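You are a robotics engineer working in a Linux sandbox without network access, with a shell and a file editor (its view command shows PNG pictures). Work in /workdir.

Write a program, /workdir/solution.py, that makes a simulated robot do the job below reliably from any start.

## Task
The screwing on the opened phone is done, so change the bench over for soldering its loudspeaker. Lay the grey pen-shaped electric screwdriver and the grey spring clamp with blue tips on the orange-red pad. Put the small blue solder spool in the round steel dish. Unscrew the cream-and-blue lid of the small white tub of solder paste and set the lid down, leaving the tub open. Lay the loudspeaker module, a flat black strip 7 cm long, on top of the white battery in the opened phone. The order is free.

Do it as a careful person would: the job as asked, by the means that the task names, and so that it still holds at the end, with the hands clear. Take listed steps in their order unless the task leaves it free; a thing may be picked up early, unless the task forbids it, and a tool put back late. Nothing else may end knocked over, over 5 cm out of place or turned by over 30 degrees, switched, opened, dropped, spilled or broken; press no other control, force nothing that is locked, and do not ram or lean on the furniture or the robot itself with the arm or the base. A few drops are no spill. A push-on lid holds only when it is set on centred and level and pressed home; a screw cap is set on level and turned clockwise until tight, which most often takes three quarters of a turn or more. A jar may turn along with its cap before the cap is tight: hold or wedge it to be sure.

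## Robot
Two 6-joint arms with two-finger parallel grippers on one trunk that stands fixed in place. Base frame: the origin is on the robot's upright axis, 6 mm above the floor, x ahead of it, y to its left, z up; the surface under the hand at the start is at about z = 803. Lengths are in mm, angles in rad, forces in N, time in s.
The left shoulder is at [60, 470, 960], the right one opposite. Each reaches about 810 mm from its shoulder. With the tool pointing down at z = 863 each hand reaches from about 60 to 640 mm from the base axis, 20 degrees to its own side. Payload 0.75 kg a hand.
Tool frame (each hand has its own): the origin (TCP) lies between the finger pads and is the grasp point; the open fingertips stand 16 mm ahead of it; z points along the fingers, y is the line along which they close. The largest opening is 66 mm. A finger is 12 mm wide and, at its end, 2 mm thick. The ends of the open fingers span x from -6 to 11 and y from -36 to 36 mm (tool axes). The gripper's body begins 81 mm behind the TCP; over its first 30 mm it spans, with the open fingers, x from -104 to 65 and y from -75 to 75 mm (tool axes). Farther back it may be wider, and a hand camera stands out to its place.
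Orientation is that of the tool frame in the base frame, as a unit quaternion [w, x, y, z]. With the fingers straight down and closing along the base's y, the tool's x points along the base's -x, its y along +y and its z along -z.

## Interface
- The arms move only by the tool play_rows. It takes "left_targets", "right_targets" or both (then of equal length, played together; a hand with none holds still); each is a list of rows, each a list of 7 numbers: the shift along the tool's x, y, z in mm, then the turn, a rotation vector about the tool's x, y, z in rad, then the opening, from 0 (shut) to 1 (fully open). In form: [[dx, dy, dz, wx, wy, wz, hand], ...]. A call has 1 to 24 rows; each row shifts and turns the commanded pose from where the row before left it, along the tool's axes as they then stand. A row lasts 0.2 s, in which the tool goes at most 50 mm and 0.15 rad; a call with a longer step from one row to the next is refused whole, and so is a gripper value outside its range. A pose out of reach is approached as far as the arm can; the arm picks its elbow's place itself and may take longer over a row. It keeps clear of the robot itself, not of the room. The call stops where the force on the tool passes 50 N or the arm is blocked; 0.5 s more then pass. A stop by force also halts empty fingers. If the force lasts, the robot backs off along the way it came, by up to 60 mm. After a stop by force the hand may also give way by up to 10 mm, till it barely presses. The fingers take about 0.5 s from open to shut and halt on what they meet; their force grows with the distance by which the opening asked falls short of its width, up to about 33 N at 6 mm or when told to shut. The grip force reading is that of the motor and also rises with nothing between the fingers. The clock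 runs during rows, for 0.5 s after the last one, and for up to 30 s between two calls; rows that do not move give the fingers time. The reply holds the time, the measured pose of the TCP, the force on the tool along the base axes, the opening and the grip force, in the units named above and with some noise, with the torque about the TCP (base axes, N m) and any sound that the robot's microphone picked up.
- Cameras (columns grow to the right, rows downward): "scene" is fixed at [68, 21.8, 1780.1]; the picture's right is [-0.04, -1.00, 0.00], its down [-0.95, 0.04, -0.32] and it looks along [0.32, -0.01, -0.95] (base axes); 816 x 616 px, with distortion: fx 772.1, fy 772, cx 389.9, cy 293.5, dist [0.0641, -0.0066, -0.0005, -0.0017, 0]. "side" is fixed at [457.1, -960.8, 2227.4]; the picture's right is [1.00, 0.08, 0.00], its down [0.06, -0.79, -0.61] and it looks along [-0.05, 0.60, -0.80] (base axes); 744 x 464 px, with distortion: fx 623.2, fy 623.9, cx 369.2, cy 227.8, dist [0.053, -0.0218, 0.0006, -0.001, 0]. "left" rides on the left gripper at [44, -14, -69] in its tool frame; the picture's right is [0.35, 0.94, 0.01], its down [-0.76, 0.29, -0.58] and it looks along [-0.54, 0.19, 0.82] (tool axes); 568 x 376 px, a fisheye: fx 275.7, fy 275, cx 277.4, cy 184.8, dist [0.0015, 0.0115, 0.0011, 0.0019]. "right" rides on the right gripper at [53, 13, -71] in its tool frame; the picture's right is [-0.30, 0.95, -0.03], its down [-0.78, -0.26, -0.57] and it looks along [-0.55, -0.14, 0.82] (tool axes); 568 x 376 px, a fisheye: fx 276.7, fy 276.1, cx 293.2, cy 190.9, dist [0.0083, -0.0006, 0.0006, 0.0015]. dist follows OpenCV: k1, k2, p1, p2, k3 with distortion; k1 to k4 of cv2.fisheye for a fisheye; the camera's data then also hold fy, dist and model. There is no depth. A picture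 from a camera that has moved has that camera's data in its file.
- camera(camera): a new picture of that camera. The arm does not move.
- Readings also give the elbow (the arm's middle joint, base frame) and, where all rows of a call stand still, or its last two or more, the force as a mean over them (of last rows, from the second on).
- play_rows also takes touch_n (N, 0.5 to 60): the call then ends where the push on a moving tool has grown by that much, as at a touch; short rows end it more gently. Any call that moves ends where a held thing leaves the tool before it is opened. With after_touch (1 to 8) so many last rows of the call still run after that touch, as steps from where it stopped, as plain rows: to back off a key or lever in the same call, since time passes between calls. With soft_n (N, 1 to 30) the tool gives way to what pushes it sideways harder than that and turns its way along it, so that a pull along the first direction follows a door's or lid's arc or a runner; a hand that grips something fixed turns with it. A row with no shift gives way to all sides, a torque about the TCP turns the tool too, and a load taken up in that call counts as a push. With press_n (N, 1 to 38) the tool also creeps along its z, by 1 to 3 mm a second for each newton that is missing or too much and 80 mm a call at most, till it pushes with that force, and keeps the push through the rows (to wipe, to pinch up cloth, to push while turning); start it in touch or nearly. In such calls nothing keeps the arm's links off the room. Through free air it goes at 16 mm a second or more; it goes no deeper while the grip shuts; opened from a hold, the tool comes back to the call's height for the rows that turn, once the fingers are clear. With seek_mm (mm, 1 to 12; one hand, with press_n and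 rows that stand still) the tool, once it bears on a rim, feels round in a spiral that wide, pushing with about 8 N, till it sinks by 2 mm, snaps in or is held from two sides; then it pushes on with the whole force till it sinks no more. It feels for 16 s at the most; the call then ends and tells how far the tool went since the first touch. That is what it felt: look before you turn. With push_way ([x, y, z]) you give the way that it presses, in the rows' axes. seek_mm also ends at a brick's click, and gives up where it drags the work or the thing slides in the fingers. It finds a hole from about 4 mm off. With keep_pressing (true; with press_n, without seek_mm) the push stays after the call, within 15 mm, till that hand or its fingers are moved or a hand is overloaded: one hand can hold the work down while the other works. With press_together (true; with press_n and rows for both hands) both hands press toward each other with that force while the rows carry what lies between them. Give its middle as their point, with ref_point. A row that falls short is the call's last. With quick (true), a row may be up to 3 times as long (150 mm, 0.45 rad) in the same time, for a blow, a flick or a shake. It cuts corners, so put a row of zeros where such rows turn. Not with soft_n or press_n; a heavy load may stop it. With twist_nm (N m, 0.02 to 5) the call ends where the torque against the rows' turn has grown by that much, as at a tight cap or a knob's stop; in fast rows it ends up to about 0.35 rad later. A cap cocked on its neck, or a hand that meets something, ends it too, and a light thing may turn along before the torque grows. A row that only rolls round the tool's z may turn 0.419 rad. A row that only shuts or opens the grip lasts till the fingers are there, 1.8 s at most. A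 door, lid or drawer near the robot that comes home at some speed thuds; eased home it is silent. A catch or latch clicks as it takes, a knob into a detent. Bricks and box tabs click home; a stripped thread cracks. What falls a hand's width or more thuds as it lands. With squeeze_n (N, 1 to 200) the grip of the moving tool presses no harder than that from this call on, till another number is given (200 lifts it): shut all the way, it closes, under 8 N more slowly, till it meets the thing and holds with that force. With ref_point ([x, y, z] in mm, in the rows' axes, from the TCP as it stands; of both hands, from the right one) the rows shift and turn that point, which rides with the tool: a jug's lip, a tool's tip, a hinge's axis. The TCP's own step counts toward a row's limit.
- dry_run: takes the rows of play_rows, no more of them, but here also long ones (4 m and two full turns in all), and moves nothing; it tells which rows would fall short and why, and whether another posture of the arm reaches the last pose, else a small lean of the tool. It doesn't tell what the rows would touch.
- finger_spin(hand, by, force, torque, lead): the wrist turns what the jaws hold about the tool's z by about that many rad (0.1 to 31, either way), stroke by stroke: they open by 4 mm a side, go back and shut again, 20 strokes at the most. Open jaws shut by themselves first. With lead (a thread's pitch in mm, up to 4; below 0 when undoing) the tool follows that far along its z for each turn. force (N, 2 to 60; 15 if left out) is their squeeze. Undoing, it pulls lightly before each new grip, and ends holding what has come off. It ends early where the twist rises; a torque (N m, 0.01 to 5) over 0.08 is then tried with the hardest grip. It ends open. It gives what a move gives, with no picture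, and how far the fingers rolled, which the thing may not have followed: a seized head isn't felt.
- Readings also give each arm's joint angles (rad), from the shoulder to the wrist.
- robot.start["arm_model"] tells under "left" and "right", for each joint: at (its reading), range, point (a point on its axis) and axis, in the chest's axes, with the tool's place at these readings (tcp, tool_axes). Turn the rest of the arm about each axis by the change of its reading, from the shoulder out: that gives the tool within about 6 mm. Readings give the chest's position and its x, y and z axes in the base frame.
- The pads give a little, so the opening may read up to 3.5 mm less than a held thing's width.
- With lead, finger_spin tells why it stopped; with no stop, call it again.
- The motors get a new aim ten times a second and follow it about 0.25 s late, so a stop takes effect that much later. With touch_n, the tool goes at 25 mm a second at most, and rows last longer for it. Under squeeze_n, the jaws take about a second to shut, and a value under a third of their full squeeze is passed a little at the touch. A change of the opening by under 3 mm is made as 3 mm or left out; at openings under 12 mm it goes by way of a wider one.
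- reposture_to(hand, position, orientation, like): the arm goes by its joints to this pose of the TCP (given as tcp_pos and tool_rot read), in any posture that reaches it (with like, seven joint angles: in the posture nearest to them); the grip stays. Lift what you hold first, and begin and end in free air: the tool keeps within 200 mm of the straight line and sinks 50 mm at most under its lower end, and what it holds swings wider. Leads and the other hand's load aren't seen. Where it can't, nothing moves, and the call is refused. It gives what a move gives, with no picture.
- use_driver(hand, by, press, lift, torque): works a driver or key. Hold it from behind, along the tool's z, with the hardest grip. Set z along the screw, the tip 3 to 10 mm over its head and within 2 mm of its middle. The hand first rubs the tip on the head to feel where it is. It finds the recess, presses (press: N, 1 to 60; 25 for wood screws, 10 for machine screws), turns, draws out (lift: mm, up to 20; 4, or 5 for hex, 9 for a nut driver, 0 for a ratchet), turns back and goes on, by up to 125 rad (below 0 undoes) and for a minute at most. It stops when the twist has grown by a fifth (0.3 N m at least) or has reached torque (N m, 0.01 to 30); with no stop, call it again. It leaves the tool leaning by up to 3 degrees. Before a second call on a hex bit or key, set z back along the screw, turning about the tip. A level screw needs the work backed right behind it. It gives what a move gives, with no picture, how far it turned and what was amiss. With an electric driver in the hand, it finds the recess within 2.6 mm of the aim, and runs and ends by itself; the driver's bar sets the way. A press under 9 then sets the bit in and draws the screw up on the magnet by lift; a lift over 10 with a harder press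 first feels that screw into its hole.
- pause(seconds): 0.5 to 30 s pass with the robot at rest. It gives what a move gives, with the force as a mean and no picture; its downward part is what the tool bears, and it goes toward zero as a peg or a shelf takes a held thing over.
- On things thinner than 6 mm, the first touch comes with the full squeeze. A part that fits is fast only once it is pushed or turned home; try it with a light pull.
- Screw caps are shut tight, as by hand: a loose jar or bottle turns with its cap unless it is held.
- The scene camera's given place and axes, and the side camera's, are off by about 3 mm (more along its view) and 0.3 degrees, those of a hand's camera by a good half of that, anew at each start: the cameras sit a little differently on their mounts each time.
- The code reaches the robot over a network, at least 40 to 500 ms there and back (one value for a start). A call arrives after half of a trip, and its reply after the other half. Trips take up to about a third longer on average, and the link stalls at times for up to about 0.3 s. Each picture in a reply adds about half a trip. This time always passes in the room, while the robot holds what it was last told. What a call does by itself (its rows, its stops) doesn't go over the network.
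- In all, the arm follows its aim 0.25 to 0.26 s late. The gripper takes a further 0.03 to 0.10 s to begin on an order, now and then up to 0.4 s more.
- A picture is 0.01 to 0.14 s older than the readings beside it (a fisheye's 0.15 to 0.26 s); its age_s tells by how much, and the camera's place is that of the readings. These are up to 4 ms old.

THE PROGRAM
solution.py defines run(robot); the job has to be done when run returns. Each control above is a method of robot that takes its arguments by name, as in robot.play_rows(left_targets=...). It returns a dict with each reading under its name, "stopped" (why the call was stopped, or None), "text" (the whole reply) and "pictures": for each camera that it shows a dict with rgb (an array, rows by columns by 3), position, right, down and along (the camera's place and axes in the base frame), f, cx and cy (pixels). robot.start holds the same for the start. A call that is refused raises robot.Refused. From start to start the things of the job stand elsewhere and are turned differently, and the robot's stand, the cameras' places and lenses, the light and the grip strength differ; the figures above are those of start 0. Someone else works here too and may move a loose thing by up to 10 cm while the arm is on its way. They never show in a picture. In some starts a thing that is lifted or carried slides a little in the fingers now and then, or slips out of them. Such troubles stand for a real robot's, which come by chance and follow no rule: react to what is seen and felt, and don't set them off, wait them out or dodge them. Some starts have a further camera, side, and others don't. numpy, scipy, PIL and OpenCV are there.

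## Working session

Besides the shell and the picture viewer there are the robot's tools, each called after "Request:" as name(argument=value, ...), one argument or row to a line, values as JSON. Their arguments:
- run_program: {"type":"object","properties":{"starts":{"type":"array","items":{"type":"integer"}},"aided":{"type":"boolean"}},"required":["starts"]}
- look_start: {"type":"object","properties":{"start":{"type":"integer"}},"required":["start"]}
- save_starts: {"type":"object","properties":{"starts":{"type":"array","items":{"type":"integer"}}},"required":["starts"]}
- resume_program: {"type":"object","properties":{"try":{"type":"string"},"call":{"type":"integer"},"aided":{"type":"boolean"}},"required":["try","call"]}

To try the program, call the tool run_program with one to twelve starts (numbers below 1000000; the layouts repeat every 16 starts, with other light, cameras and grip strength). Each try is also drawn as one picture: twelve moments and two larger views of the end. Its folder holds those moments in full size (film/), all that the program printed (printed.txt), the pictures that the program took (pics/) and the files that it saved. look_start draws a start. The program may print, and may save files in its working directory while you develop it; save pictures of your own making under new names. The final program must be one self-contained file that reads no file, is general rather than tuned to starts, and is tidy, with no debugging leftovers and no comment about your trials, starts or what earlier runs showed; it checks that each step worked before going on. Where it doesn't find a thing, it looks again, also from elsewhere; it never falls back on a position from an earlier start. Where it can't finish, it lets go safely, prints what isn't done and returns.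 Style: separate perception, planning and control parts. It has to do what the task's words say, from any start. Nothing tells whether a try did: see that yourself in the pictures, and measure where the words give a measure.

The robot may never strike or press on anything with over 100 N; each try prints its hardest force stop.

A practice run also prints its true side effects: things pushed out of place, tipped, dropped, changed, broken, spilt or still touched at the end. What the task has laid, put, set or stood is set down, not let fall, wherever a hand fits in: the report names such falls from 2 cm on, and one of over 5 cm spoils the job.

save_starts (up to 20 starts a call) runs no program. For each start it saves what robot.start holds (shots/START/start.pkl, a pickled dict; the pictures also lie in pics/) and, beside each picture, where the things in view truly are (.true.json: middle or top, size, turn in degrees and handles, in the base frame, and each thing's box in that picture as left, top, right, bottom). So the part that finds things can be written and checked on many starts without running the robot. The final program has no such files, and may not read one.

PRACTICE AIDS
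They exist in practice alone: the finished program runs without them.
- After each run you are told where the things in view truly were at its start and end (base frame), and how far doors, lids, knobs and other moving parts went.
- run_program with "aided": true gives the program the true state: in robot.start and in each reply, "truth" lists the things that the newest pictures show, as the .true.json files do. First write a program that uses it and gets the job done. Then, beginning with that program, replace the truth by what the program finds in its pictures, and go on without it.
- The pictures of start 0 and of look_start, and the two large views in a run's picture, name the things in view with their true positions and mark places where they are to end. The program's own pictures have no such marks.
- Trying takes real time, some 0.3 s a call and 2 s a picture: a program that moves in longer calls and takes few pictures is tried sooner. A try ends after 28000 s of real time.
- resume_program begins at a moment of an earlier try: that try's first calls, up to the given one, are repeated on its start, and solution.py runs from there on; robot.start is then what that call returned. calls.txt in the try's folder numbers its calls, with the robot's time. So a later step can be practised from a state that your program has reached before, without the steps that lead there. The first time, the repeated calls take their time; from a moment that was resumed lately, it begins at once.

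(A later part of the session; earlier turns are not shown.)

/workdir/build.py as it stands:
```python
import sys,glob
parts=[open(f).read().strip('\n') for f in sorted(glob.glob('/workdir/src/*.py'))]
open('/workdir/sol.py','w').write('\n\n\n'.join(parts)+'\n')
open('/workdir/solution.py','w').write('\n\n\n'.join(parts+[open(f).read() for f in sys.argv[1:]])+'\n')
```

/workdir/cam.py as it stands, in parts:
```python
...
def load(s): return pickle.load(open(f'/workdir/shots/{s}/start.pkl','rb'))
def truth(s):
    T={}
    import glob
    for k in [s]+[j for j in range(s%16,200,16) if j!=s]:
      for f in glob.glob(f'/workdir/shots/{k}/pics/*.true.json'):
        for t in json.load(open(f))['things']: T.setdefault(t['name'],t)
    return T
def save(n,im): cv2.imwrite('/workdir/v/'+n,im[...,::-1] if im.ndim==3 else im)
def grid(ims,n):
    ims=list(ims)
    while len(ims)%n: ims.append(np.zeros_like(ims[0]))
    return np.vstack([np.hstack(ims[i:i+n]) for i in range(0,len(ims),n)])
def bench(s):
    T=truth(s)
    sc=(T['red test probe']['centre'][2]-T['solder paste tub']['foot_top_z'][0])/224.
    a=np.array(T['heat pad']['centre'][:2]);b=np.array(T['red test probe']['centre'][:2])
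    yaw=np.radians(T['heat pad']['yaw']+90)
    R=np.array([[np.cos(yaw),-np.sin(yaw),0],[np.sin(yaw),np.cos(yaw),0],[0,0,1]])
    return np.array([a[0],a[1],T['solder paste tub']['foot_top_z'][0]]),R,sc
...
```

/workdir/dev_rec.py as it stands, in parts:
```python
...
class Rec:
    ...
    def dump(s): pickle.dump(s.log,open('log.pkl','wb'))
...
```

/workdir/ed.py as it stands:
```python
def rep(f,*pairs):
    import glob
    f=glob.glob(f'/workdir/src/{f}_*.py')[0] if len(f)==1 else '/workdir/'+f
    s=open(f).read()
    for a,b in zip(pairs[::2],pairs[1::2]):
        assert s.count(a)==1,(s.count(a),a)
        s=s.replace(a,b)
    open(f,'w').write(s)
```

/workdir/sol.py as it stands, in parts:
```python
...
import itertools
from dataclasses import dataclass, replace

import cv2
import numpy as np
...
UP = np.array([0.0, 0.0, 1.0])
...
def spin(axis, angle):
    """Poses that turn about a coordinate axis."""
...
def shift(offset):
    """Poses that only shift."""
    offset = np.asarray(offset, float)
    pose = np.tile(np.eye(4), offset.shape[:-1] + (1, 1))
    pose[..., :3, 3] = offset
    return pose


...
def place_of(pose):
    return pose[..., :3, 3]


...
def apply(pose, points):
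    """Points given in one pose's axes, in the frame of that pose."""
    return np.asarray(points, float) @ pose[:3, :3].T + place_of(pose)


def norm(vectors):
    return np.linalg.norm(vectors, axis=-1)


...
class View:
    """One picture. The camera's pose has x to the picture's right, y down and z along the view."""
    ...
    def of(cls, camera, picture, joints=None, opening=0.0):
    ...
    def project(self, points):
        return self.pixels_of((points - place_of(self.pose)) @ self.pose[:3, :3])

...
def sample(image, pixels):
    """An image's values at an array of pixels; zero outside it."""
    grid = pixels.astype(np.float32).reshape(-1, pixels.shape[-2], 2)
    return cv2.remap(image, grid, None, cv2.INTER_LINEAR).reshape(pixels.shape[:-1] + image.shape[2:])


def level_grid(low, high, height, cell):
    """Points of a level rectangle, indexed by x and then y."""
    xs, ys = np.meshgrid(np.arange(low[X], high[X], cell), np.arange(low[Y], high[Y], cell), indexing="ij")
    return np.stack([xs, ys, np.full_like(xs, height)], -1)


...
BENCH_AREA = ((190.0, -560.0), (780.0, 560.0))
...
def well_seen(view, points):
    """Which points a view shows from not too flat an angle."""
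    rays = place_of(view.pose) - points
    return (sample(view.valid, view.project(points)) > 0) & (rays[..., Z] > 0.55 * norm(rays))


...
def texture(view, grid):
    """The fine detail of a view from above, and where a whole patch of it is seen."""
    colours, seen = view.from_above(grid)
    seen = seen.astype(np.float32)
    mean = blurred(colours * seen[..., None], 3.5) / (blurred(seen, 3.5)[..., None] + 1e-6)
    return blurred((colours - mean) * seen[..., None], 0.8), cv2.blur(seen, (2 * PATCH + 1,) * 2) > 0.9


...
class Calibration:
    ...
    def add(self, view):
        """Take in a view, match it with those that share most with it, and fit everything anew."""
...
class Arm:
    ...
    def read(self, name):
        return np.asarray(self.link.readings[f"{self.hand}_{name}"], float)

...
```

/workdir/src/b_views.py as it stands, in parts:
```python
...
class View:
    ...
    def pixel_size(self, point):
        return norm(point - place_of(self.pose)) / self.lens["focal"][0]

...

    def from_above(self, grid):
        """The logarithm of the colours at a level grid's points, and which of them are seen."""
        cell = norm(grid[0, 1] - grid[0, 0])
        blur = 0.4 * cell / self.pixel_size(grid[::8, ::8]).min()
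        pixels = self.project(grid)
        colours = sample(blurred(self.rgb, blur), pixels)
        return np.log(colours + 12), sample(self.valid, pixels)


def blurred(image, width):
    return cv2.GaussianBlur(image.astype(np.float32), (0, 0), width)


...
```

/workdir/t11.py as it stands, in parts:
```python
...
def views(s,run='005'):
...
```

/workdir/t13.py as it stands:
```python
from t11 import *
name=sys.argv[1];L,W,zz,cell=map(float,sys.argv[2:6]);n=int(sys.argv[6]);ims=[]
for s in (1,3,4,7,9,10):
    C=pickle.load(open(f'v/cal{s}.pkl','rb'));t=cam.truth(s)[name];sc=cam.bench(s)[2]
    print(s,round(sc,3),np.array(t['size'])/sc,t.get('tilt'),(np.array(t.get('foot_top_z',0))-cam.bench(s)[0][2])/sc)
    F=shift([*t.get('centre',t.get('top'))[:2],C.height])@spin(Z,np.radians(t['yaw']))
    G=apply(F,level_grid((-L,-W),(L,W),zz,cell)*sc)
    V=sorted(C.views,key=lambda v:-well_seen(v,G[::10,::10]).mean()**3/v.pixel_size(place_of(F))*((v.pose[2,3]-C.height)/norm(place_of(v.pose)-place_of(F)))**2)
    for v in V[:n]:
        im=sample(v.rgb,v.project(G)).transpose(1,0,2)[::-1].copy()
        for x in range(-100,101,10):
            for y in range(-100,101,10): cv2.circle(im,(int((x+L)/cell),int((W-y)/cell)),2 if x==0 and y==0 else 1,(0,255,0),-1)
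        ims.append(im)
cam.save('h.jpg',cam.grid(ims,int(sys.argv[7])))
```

View /workdir/v/h.jpg

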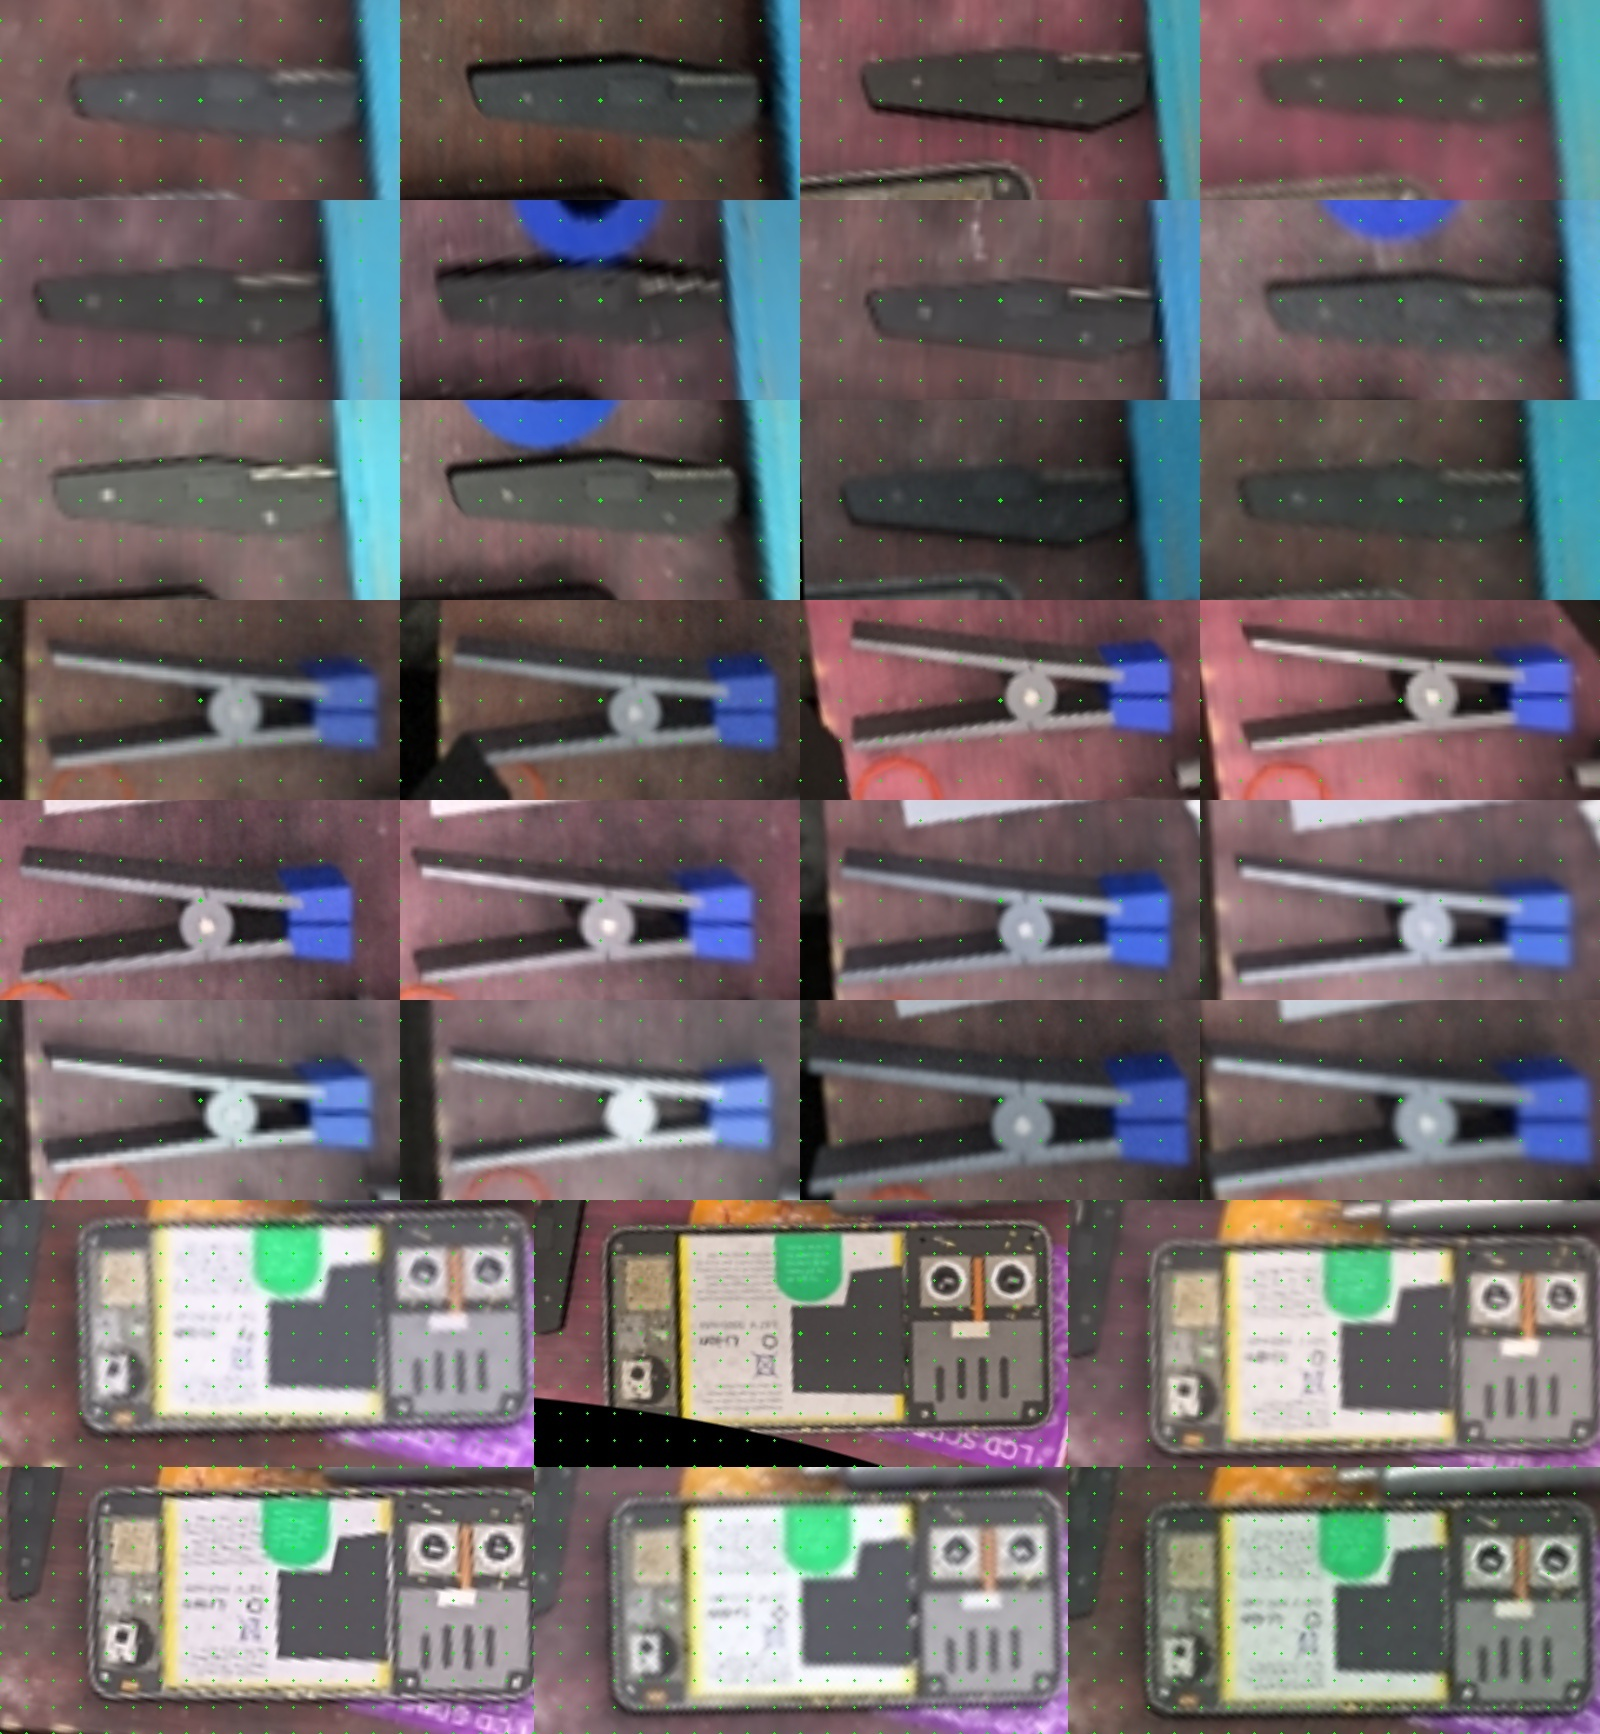

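```bash
cd /workdir && python3 t13.py "solder paste tub" 33 33 21 .25 2 6 >/dev/null && mv v/h.jpg v/h1.jpg && python3 t13.py "solder spool" 33 33 28 .25 2 6 >/dev/null && mv v/h.jpg v/h2.jpg && python3 t13.py "parts dish" 66 66 20 .5 1 6 >/dev/null && python3 -c "
import cv2,numpy as np,cam
cv2.imwrite('v/h.jpg',np.vstack([cv2.imread(f'v/{n}.jpg')[:,:1600] for n in('h1','h2','h')]))
for n in ['solder spool','solder paste tub','spring clamp','parts dish','electric screwdriver','loudspeaker module','phone battery']:
    A=np.array([np.array(cam.truth(s)[n]['size'])/cam.bench(s)[2] for s in range(20)]);print(n,A.min(0).round(1),np.median(A,0).round(1),A.max(0).round(1))
"
```

```text
solder spool [31.7 52.4 26.2] [33.7 56.5 28.1] [36.  60.8 30.4]
solder paste tub [34.7 34.7 17.6] [35. 35. 18.] [35.6 35.6 18.6]
spring clamp [80.3 20.2 11.4] [82.7 21.2 12.2] [94.4 24.1 14.1]
parts dish [43.7 43.7] [46.4 46.4] [50.7 50.7]
electric screwdriver [153.3  16.3  16.3] [154.   16.9  16.9] [155.1  17.2  17.2]
loudspeaker module [71.6 19.6  3.3] [72.4 20.   4. ] [72.8 20.7  4.4]
phone battery [83.3 70.6  4.1] [83.8 71.1  4.6] [84.4 71.7  5. ]
```

View /workdir/v/h.jpg

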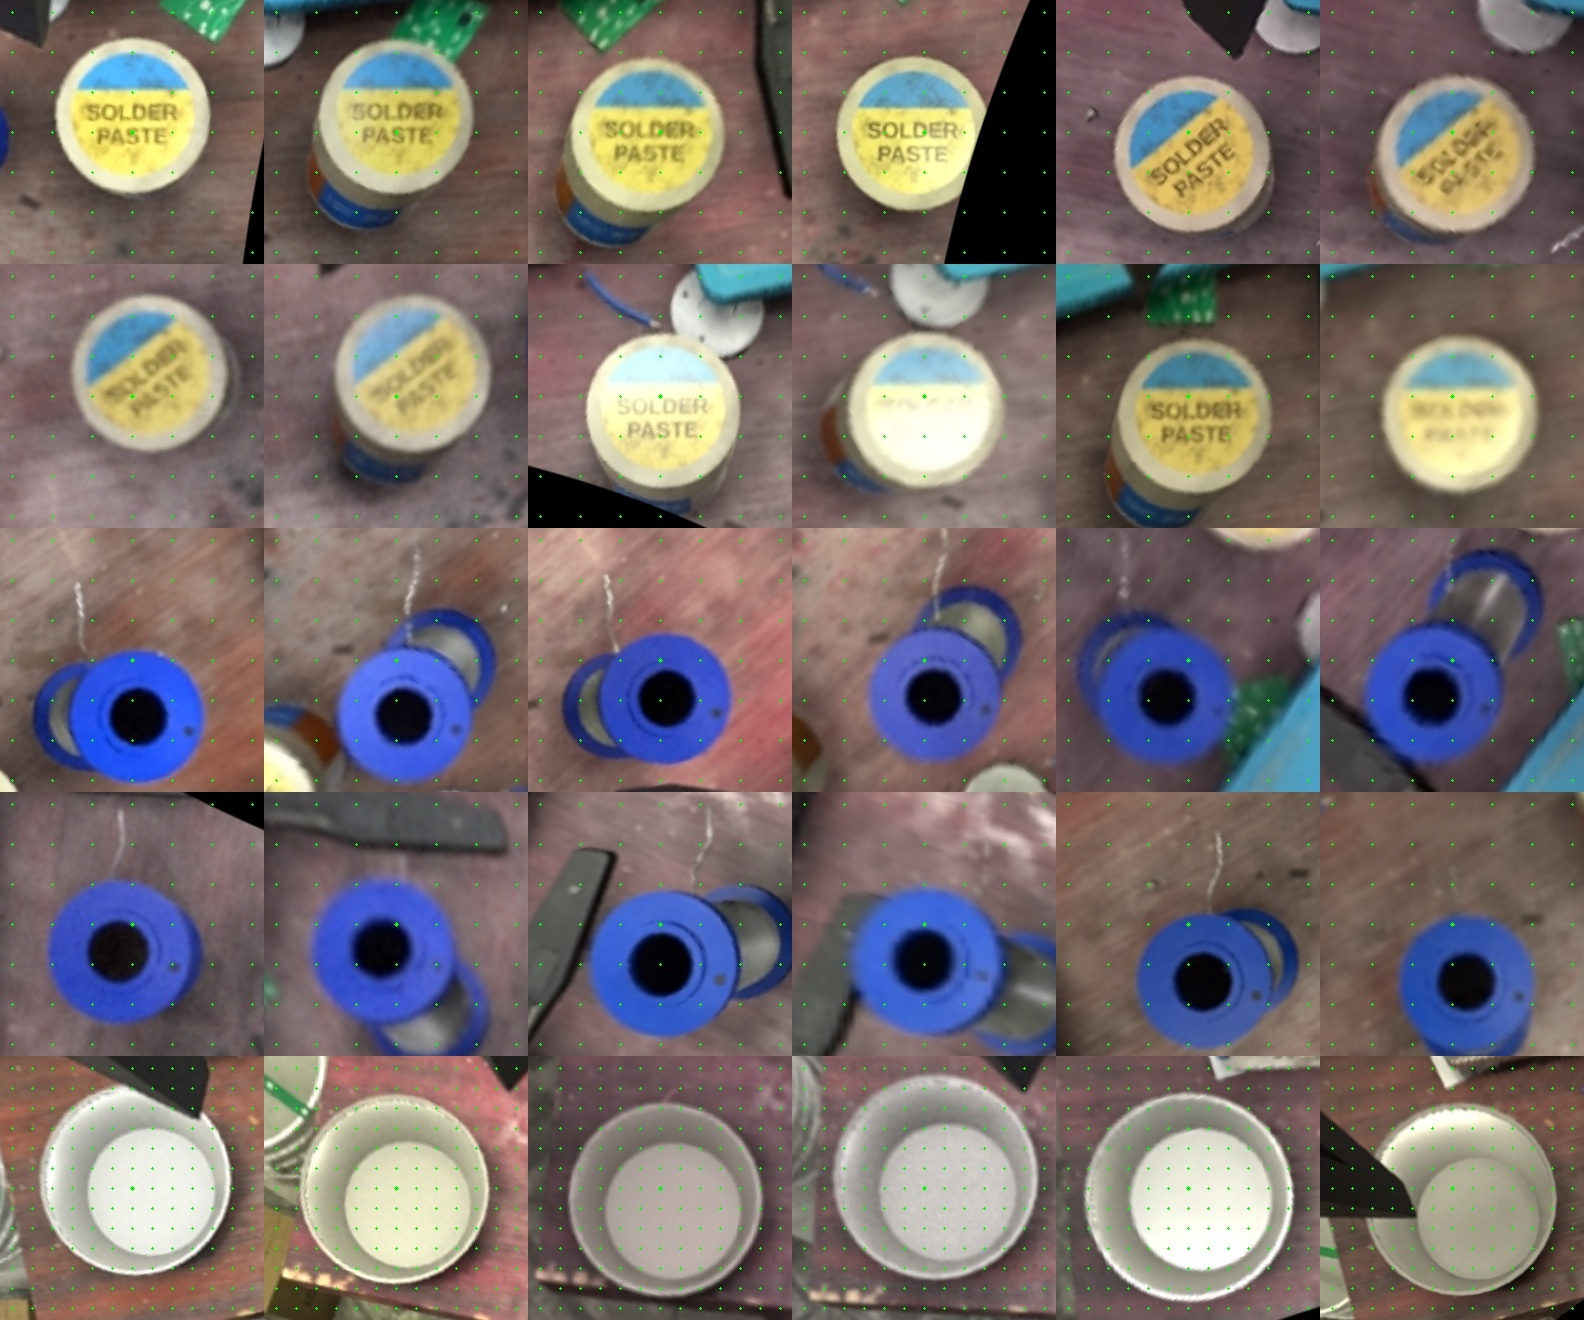

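```bash
cd /workdir && python3 - <<'E'
from sol import *
import cam
ims=[]
for s in range(16):
    v=View.of('scene',cam.load(s)['pictures']['scene']);o,R,sc=cam.bench(s)
    G=level_grid((-40,-65),(40,65),0,.5);G=apply(shift([-160,111,505])@spin(Y,-.6),G)*sc@R.T+o
    im=sample(v.rgb,v.project(G))[::-1,::-1];im=(255*(im/255)**.6).astype(np.uint8).copy()
    im[::20,::20]=(0,255,0);cv2.circle(im,(130,80),2,(255,255,0));ims.append(im)
cam.save('h.jpg',cam.grid(ims,6))
E
```

```text
(no output)
```

View /workdir/v/h.jpg

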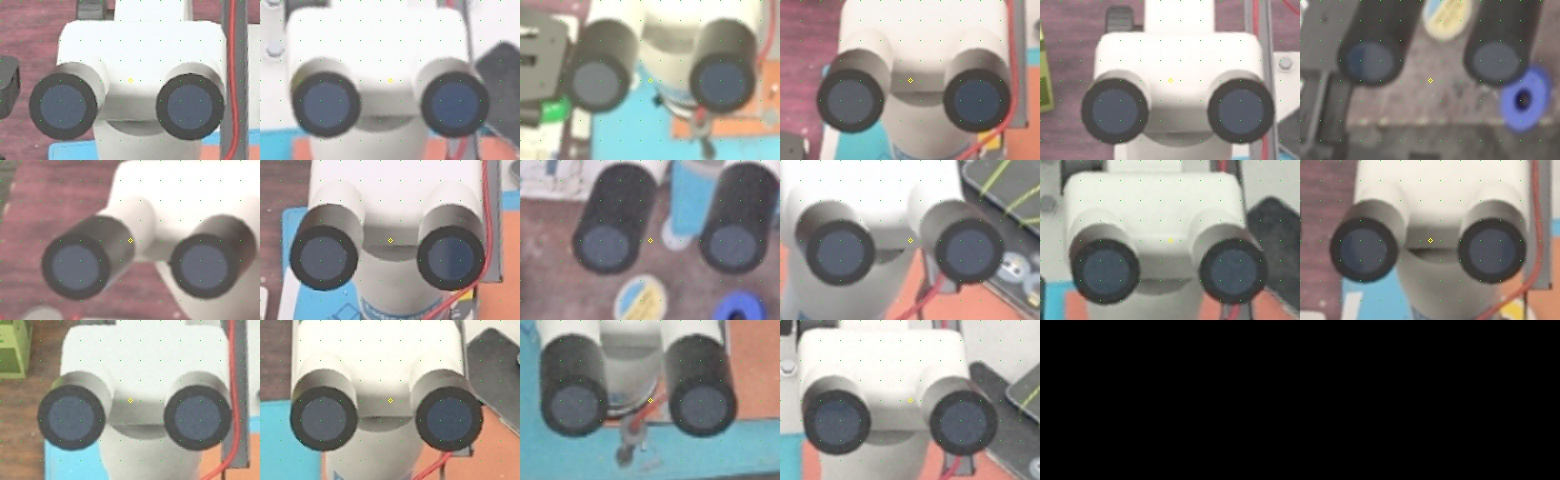

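```bash
cd /workdir && cat > src/d_things.py <<'E'
# =============================================================================
# Perception: the things of the job, found by their outlines and colours
# =============================================================================

# Ranges of lightness, redness and blueness, as View.shades gives them.
COLOURS = {"black": ((0, 4.6), (-0.2, 0.15), (-0.2, 0.5)),
           "charcoal": ((0, 4.9), (-0.1, 0.05), (-0.12, 0.14)),
           "grey": ((4.5, 6), (-0.12, 0.06), (-0.12, 0.14)),
           "white": ((4.9, 6), (-0.1, 0.1), (-0.15, 0.12)),
           "cream": ((4.9, 6), (-0.05, 0.15), (-0.35, 0)),
           "yellow": ((4.9, 6), (-0.05, 0.2), (-1.2, -0.15)),
           "orange": ((4.4, 6), (0.36, 1.2), (-1, -0.16)),
           "green": ((4.2, 6), (-2, -0.35), (-0.9, -0.15)),
           "cyan": ((4.2, 6), (-2, -0.15), (-0.02, 0.6)),
           "blue": ((3.8, 6), (-1, 0.1), (0.3, 2)),
           "wood": ((3.7, 5.3), (0.03, 0.6), (-0.3, 0.25))}
SHADE_WEIGHTS = np.array([1, 2.5, 1.5], np.float32)
FOUND = 0.5  # the least score of a thing that is really there


def likeness(shades, colour):
    """From 1 for shades within a colour's ranges down to 0 for those well outside."""
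    low, high = np.transpose(COLOURS[colour]).astype(np.float32)
    outside = np.maximum(np.maximum(low - shades, shades - high), 0)
    return np.maximum(1 - outside @ np.array([2, 8, 8], np.float32), 0)


def disc(radius, height, x=0, y=0, slope=0.0, arc=(0, 2 * np.pi)):
    angles = np.linspace(*arc, 33)
    return np.c_[x + radius * np.cos(angles) * np.cos(slope), y + radius * np.sin(angles),
                 height + radius * np.cos(angles) * np.sin(slope)]


def polygon(height, *corners):
    return np.c_[corners, np.full(len(corners), float(height))]


def mirrored(height, *corners):
    return polygon(height, *corners, *((x, -y) for x, y in corners[::-1]))


class Kind:
    """How a thing of usual size looks from above, as coloured faces that are painted in turn."""

    def __init__(self, name, faces, headings=48, size_spread=0.02):
        self.name, self.headings, self.size_spread = name, headings, size_spread
        corners = np.vstack([outline for _, outline in faces])
        self.low, self.high = corners.min(0) * [1, 1, 0], corners.max(0)
        self.radius = norm(corners[:, :2]).max()
        edges = []
        for _, outline in faces:
            ring = np.vstack([outline, outline[:1]])
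            lengths = np.r_[0, np.cumsum(norm(np.diff(ring, axis=0)))]
            at = np.arange(0.6, lengths[-1], self.radius / 24)
            edges.append([np.transpose([np.interp(at + on, lengths, values) for values in ring.T]) for on in (0, 0.01)])
        self.edges, ahead = np.concatenate(edges, 1)
        self.tangents = (ahead - self.edges) / 0.01
        self.level = np.median(self.edges[:, Z])
        spots = {colour: [] for colour, _ in faces if colour}
        for spot in np.random.default_rng(0).uniform(self.low, self.high, (900, 3)):
            depths = np.array([cv2.pointPolygonTest(outline[:, :2].astype(np.float32), spot[:2], True) for _, outline in faces])
            if depths.max() > 0 and np.abs(depths).min() > 0.8:
                colour, outline = faces[np.flatnonzero(depths > 0)[-1]]
                spots.get(colour, []).append([*spot[:2], outline[:, Z].mean()])
        self.spots = {colour: np.array(points) for colour, points in spots.items()}


PAD = Kind("pad", [("orange", mirrored(13, (-148, 93), (148, 93)))], headings=90)
MICROSCOPE = Kind("microscope", [(colour, disc(radius, 519, -68, y, 0.55))
                                 for colour, radius in (("black", 17), (None, 11)) for y in (-32, 32)], headings=120)
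DRIVER = Kind("screwdriver", [("grey", mirrored(9.5, (-72, 5), (-68, 7.5), (-58, 9.3), (58.5, 9.3))),
                              ("charcoal", mirrored(9.5, (58.5, 8.7), (75.5, 8.7))),
                              ("charcoal", mirrored(18, (-11.5, 1.5), (-8.5, 4), (18, 4), (21, 1.5)))], headings=120)
CLAMP = Kind("clamp", [("grey", polygon(11, (-45.5, 14.3 * side), (20, 6.7 * side), (20, 4 * side), (-45.5, 11.6 * side)))
                       for side in (1, -1)]
             + [("grey", disc(6.3, 12)), ("blue", mirrored(11, (20.5, 9.2), (35.5, 7.8)))], headings=90, size_spread=0.08)
SPEAKER = Kind("loudspeaker", [("charcoal", polygon(3.5, (-36, 6), (4.5, 9.5), (15, 7.3), (35.5, 6.8), (35.5, -2.5),
                                                    (22, -9.3), (-34, -3.3)))], headings=72)
PHONE = Kind("phone", [(None, mirrored(11, (-71, 32), (-64, 40), (93, 40), (100, 32))),
                       ("white", polygon(10, (-42, 35), (42, 35), (42, 24), (24, 22), (22, 9.5), (1, 9.5), (1, -22),
                                         (42, -23), (42, -35), (-42, -35))),
                       ("charcoal", polygon(10, (42, 24), (24, 22), (22, 9.5), (1, 9.5), (1, -22), (42, -23))),
                       ("green", polygon(10, (-5, 35), (20, 35), (20, 18), (14, 11), (1, 11), (-5, 18)))], headings=72)
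SPOOL = Kind("spool", [("blue", disc(16.7, 28)), ("black", disc(7.2, 28))], headings=1, size_spread=0.06)
DISH = Kind("dish", [("grey", disc(47.5, 20)), ("grey", disc(36, 2))], headings=1, size_spread=0.06)
LID = Kind("lid", [("cream", disc(19.2, 21.5)), ("yellow", disc(15.5, 21.5)),
                   ("cyan", disc(15.5, 21.5, arc=(0.43, np.pi - 0.43)))], headings=24)


@dataclass
class Thing:
    """A thing of some kind as it lies: its foot's place, its heading and its size against the usual."""
    kind: Kind
    place: np.ndarray
    yaw: float
    scale: float
    score: float = 0.0

    @property
    def pose(self):
        return shift(self.place) @ spin(Z, self.yaw)

    def at(self, points):
        return apply(self.pose, np.asarray(points) * self.scale)


def outline_steps(view, thing, span):
    """The change of shade across and along a thing's edges, over twice a span in mm, and which are seen."""
    along = max(span, view.pixel_size(thing.place)) / thing.scale * thing.kind.tangents
    across = np.cross(along, UP)
    pixels = view.project(thing.at(thing.kind.edges + np.array([across, -across, along, -along])))
    shades = sample(view.shades, pixels) * SHADE_WEIGHTS
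    return norm(shades[0] - shades[1]), norm(shades[2] - shades[3]), sample(view.valid, pixels).all(0)


def seen_share(view, thing):
    return well_seen(view, thing.at(thing.kind.edges)).mean()


def score_in(view, thing):
    """From 0 to 1, how well a view bears out a thing's edges and colours."""
    across, along, seen = outline_steps(view, thing, 1.0)
    edges = np.sum(seen * (across**2 - along**2) / (across**2 + along**2 + 0.12**2)) / max(seen.sum(), 0.7 * len(seen))
    colours = []
    for colour, spots in thing.kind.spots.items():
        pixels = view.project(thing.at(spots))
        seen = sample(view.valid, pixels) > 0
        colours.append((likeness(sample(view.shades, pixels), colour)[seen].sum() + 0.5) / (seen.sum() + 1))
    return max(edges, 0) * np.sqrt(np.mean(colours) * np.min(colours))


def fit_thing(views, thing, scale, spans=(2.0, 0.7), height_spread=0.5):
    """Shift, turn, raise and size a thing until its edges lie on those in the views."""
    units = np.array([1, 1, height_spread, 1 / thing.kind.radius, 1 / thing.kind.radius])
    weights = [outline_steps(view, thing, 4.0)[2] / view.pixel_size(thing.place)**2 for view in views]

    def moved(step):
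        step = step * units
        return replace(thing, place=thing.place + step[:3], yaw=thing.yaw + step[3], scale=thing.scale + step[4])

    def cost(step, span):
        trial = moved(step)
        strength = np.log1p(np.array([outline_steps(view, trial, span)[0] for view in views]) / 0.15)
        unusual = step[Z]**2 + ((trial.scale / scale - 1) / thing.kind.size_spread)**2
        return 0.004 * unusual - np.sum(strength * weights) / (np.sum(weights) + 1e-6)

    step = np.zeros(5)
    for span in spans:
        step = minimize(cost, step, (span,), "Nelder-Mead", options={
            "initial_simplex": step + span * np.eye(6, 5), "xatol": 0.05, "fatol": 1e-3, "maxfev": 200}).x
    best = moved(step)
    return replace(best, score=score_in(views[0], best))


def evidence(view, grid, colours):
    """Maps over a level grid: two of the edges' direction, and one of the likeness to each colour."""
    pixels = view.project(grid)
    shades = sample(blurred(view.shades, view.blur_for(grid)), pixels)
    by_x, by_y = np.gradient(shades * SHADE_WEIGHTS, axis=(0, 1))
    xx, yy, xy = (by_x * by_x).sum(-1), (by_y * by_y).sum(-1), (by_x * by_y).sum(-1)
    strength = xx + yy + 0.07**2
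    seen = cv2.erode(well_seen(view, grid).astype(np.uint8), None)
    return [(each * seen).astype(np.float32) for each in
            [(xx - yy) / strength, 2 * xy / strength, *(likeness(shades, colour) for colour in colours)]]


def candidates(view, kind, scale, ground, area, count=3):
    """The likeliest few places and headings of a kind within an area, from one view."""
    cell = max(np.sqrt(kind.radius) / 4.5, 0.8 * view.pixel_size(np.r_[place_of(view.pose)[:2], ground + kind.level]))
    sizes = scale * (1 + kind.size_spread * np.array([-1, 0, 1] if kind.size_spread > 0.03 else [0]))
    half = int(sizes.max() * kind.radius / cell) + 2
    grid = level_grid(np.array(area[0]) - half * cell, np.array(area[1]) + half * cell, ground + scale * kind.level, cell)
    maps = evidence(view, grid, kind.spots)

    def gathered(image, points, weights):
        kernel = np.zeros((2 * half + 1,) * 2, np.float32)
        np.add.at(kernel, tuple(np.round(points[:, :2] / cell + half).astype(int).T), weights / len(points))
        return cv2.matchTemplate(image, kernel, cv2.TM_CCORR)

    found = []
    for size, yaw in itertools.product(sizes, np.arange(kind.headings) * 2 * np.pi / kind.headings):
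        trial = Thing(kind, np.zeros(3), yaw, size)
        edges, twice = trial.at(kind.edges), 2 * (np.arctan2(kind.tangents[:, Y], kind.tangents[:, X]) + yaw)
        scores = gathered(maps[0], edges, -np.cos(twice)) + gathered(maps[1], edges, -np.sin(twice))
        colours = [gathered(image, trial.at(spots), 1) for image, spots in zip(maps[2:], kind.spots.values())]
        scores *= np.mean(colours, 0) + np.min(colours, 0)
        for _ in range(2):
            i, j = np.unravel_index(scores.argmax(), scores.shape)
            found.append(replace(trial, place=np.r_[grid[i + half, j + half, :2], ground], score=scores[i, j] / 2))
            scores[max(i - half, 0):i + half, max(j - half, 0):j + half] = 0
    best = []
    for thing in sorted(found, key=lambda each: -each.score):
        if thing.score > 0.15 and all(norm(thing.place - other.place) > 12 or np.cos(thing.yaw - other.yaw) < 0.8 for other in best):
            best.append(thing)
    return best[:count]


def find_in(view, kind, scale, ground, area=BENCH_AREA):
    """The thing of a kind that a view bears out best within an area, or None."""
    grid = level_grid(*area, ground + scale * kind.level, 8.0)
    seen = grid[well_seen(view, grid)][:, :2]
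    if not len(seen):
        return None
    fitted = [fit_thing([view], thing, scale) for thing in candidates(view, kind, scale, ground, (seen.min(0), seen.max(0) + 8))]
    return max(fitted, key=lambda thing: thing.score, default=None)
E
python3 - <<'E'
from ed import rep
rep('a','from dataclasses import dataclass, replace\n','from dataclasses import dataclass, replace\nfrom functools import cached_property\n')
s=open('src/b_views.py').read()
i=s.index('    def from_above');j=s.index('def blurred')
s=s[:i]+'''    def blur_for(self, grid):
        """The blur, in pixels, that keeps a level grid's samples from missing anything."""
        return 0.4 * norm(grid[0, 1] - grid[0, 0]) / self.pixel_size(grid[::8, ::8]).min()

    @cached_property
    def shades(self):
        """Lightness, redness and blueness as logarithms, without the camera's colour cast."""
        red, green, blue = np.moveaxis(np.log(blurred(self.rgb, 0.6) + 8), -1, 0)
        shades = np.stack([(red + green + blue) / 3, red - green, blue - green], -1)
        pale = shades[(shades[..., 0] > 4.9) & (self.rgb.max(-1) < 252) & (norm(shades[..., 1:]) < 0.25)]
        if len(pale) > 200:
            shades[..., 1:] -= np.median(pale[pale[:, 0] >= np.median(pale[:, 0]), 1:], 0)
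        return shades


'''+s[j:]
open('src/b_views.py','w').write(s)
rep('c','''    colours, seen = view.from_above(grid)
    seen = seen.astype(np.float32)
''','''    pixels = view.project(grid)
    colours = np.log(sample(blurred(view.rgb, view.blur_for(grid)), pixels) + 12)
    seen = sample(view.valid, pixels).astype(np.float32)
''')
E
cat > t14.py <<'E'
from t11 import *
cv2.setNumThreads(1)
K={'heat pad':PAD,'red test probe':MICROSCOPE,'electric screwdriver':DRIVER,'spring clamp':CLAMP,'loudspeaker module':SPEAKER,'phone battery':PHONE,'solder spool':SPOOL,'parts dish':DISH,'solder paste tub':LID}
def job(a):
    s,n=a;k=K[n];C=pickle.load(open(f'v/cal{s}.pkl','rb'));t=cam.truth(s)[n];sc=(C.height-3)/806;out=[]
    p=np.r_[t.get('centre',t.get('top'))[:2],C.height];yaw=np.radians(t['yaw'])
    if k is MICROSCOPE: o,R,_=cam.bench(s);p=p+R@[45,9,0]*sc;yaw=0
    T=Thing(k,p,yaw,sc)
    for i,v in enumerate(C.views[:1] if k in(PAD,MICROSCOPE) else C.views):
        t0=time.time();f=find_in(v,k,sc,C.height);vis=seen_share(v,T)
        ok=f is not None and norm(f.place-p)<22 and (k.headings<30 or k is PAD or np.cos(f.yaw-yaw)>.95)
        out.append((s,i,vis,ok,f.score if f else 0,time.time()-t0,f and (f.place,f.yaw,f.scale),f and (f.place-p,np.degrees(f.yaw-yaw))))
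    return out
if __name__=='__main__':
  from multiprocessing import Pool
  for n in K:
    if sys.argv[1:] and not any(a in n for a in sys.argv[1:]): continue
    with Pool(2) as P: R=sum(P.map(job,[(s,n) for s in(1,2,3,4,5,7,8,9,10,12,14,15)]),[])
    pickle.dump(R,open(f'v/det_{K[n].name}.pkl','wb'))
    f=lambda L:' '.join(f'{r[0]}.{r[1]}:{r[4]*100:.0f}' for r in L)
    print(n,'t',np.mean([r[5] for r in R]).round(1),'\n scene',[round(r[4]*100*(1 if r[3] else -1)) for r in R if r[1]==0])
    H=[r for r in R if r[1]]
    if H: print(' true',np.percentile([r[4]*100 for r in H if r[3] and r[2]>.8],[0,10,50,90]),'missed',f([r for r in H if r[2]>.8 and not r[3]]),'\n false',f(sorted([r for r in H if not r[3]],key=lambda r:-r[4])[:6]))
    else: print(np.array([[*r[7][0][:2],(r[7][1]+90)%180-90] for r in R if r[3]]).T)
E
export OMP_NUM_THREADS=1 OPENBLAS_NUM_THREADS=1; python3 build.py; timeout 570 python3 -u t14.py pad probe spool dish tub speaker
```

```text
heat pad t 0.6 
 scene [36, 24, 31, 36, 29, 29, 33, 40, 23, 33, 20, 19]
[[ 8.   3.3  6.1  1.2  0.2  6.5 -0.7  4.5  1.4  3.4  7.5  1.1]
 [ 0.5  2.7  9.   2.5  5.4 -0.5  0.8  4.1  2.8  1.   5.8  0.6]
 [ 2.4  3.1  3.8  3.5  1.8  2.5  2.   3.3  2.7  2.8  2.5  1.6]]
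red test probe t 0.8 
 scene [83, 68, 84, -86, 58, 85, 67, 82, 76, 85, 63, 79]
[[-15.4  -6.  -11.7   4.1  -5.7   0.2 -15.8 -21.3 -18.7   0.4 -18.2]
 [  3.3  -5.2   3.4  -5.   -6.2 -10.2   8.9   3.5  -1.6   4.1   2.8]
 [ -3.    2.6  -1.2   5.6   5.7  -2.2   7.3   2.4  -4.9  -2.6   1.2]]
loudspeaker module t 0.4 
 scene [73, -65, -71, -75, -71, -76, -70, -76, -74, 76, -76, -74]
 true [60.8 67.3 75.3 81.3] missed 8.4:45 15.4:47 15.6:34 
 false 10.12:77 8.12:76 5.12:73 15.2:71 4.2:71 7.1:69
solder spool t 0.1 
 scene [-46, -36, -35, 27, 28, 41, 35, -25, 41, 32, 46, 43]
 true [14.  30.9 46.  67.7] missed 5.1:33 7.4:28 9.4:36 12.4:27 14.4:19 
 false 9.4:36 5.1:33 9.7:29 7.4:28 5.8:28 12.4:27
parts dish t 0.1 
 scene [67, 86, 78, 76, 87, 82, 83, 87, 79, 75, 89, 76]
 true [63.5 64.7 69.2 76.5] missed  
 false 12.8:33 15.8:29 15.1:29 3.8:28 12.10:27 4.8:27
solder paste tub t 0.3 
 scene [81, 61, 85, 83, 79, 84, 79, 81, 81, 84, 81, 82]
 true [24.3 55.7 86.5 90.9] missed  
 false 1.2:0 1.8:0 1.9:0 1.10:0 1.11:0 1.12:0
```

```bash
cd /workdir && cat > t15.py <<'E'
from t14 import *
def draw(v,T,size=200,pad=1.35):
    r=T.kind.radius*pad;G=T.at(level_grid((-r,-r),(r,r),T.kind.level,2*r/size))[:size,:size]
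    im=sample(v.rgb,v.project(G)).transpose(1,0,2)[::-1].copy()
    c=apply(np.linalg.inv(T.pose),place_of(v.pose))/T.scale;E=T.kind.edges;E=c+(E-c)*((T.kind.level-c[2])/(E[:,2]-c[2]))[:,None]
    for x,y,_ in E[::2]: cv2.circle(im,(int((x+r)/2/r*size*8),int(((r-y)/2/r*size-1)*8)),3,(0,255,0),-1,cv2.LINE_AA,3)
    cv2.putText(im,f'{v.camera[0]} {T.score:.2f}',(2,12),0,.45,(255,255,0));return im
if __name__=='__main__':
    ims=[]
    for a in sys.argv[1:]:
        if not a[0].isdigit(): k=[k for k in K.values() if a in k.name][0];R={f'{r[0]}.{r[1]}':r for r in pickle.load(open(f'v/det_{k.name}.pkl','rb'))};continue
        r=R[a];v=pickle.load(open(f'v/cal{r[0]}.pkl','rb')).views[r[1]];T=Thing(k,*r[6],r[4]);ims.append(draw(v,T))
        print(a,{c:(np.median(sample(v.shades,v.project(T.at(p))),0)*100).astype(int).tolist() for c,p in k.spots.items()})
    cam.save('h.jpg',cam.grid(ims,min(7,len(ims))))
E
python3 t15.py pad 1.0 4.0 15.0 speaker 2.0 4.0 10.12 15.2 7.1 8.4 15.6 spool 1.0 4.0 5.1 14.4
```

```text
1.0 {'orange': [495, 55, -12]}
4.0 {'orange': [489, 54, -16]}
15.0 {'orange': [493, 55, -7]}
2.0 {'charcoal': [471, 0, -3]}
4.0 {'charcoal': [445, -2, -2]}
10.12 {'charcoal': [430, -1, 0]}
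15.2 {'charcoal': [431, -3, -1]}
7.1 {'charcoal': [383, 0, 2]}
8.4 {'charcoal': [489, 1, -3]}
15.6 {'charcoal': [359, 3, -9]}
1.0 {'blue': [403, -20, 32], 'black': [403, -23, 34]}
4.0 {'blue': [457, -49, 85], 'black': [321, -18, 80]}
5.1 {'blue': [438, -8, 71], 'black': [440, 0, 6]}
14.4 {'blue': [448, -2, 34], 'black': [492, -1, 3]}
```

View /workdir/v/h.jpg

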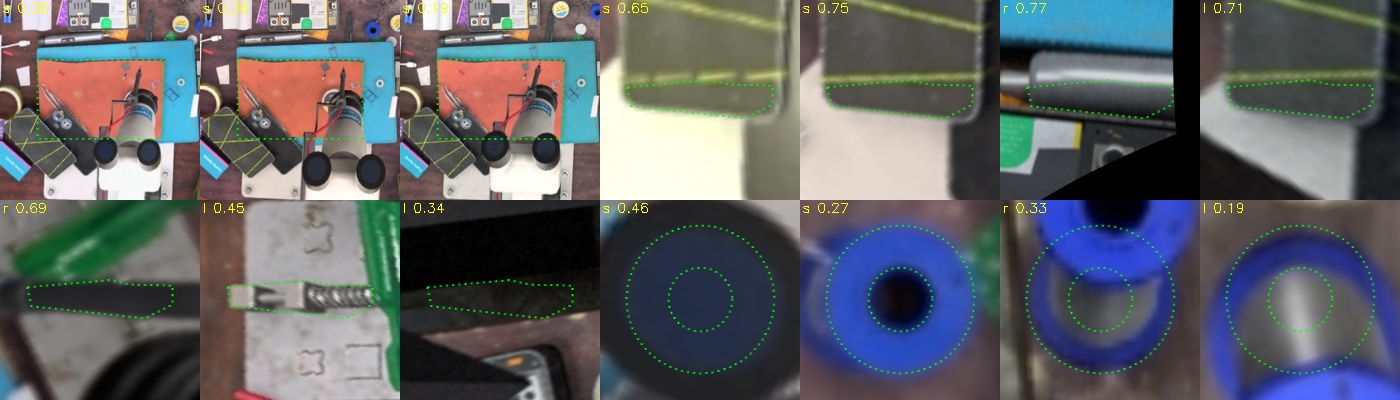

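```bash
cd /workdir && python3 - <<'E'
from t14 import *
ims=[]
for s in (1,2,3,4,5,7,8,9,10,12,14,15):
    v=pickle.load(open(f'v/cal{s}.pkl','rb')).views[0];v.pose=v.given;o,R,sc=cam.bench(s)
    G=level_grid((-260,-300),(150,420),12,.625)*sc@R.T+o
    ims.append(sample(v.rgb,v.project(G)))
im=np.median(ims,0).astype(np.uint8)
for x in range(-250,150,50):
    for y in range(-300,420,50): cv2.circle(im,(int((y+300)*1.6),int((x+260)*1.6)),4 if x==y==0 else 2,(0,255,0),-1)
cam.save('h.jpg',im[::-1,::-1])
R=pickle.load(open('v/det_microscope.pkl','rb'));A=[];b=[]
for r in R:
    s=r[0];v=pickle.load(open(f'v/cal{s}.pkl','rb')).views[0];o,Q,sc=cam.bench(s);P=Thing(MICROSCOPE,*r[6]).at([-68,0,519])
    P=apply(v.given@np.linalg.inv(v.pose),P);c=(place_of(v.given)-o)@Q/sc;d=(P-o)@Q/sc-c;d/=norm(d);N=np.eye(3)-np.outer(d,d);A.append(N);b.append(N@c)
x=np.linalg.lstsq(np.vstack(A),np.concatenate(b),rcond=None)[0];print(x,(np.vstack(A)@x-np.concatenate(b)).std())
E
```

```text
[-157.8  110.5  477.9] 2.3669603185462096
```

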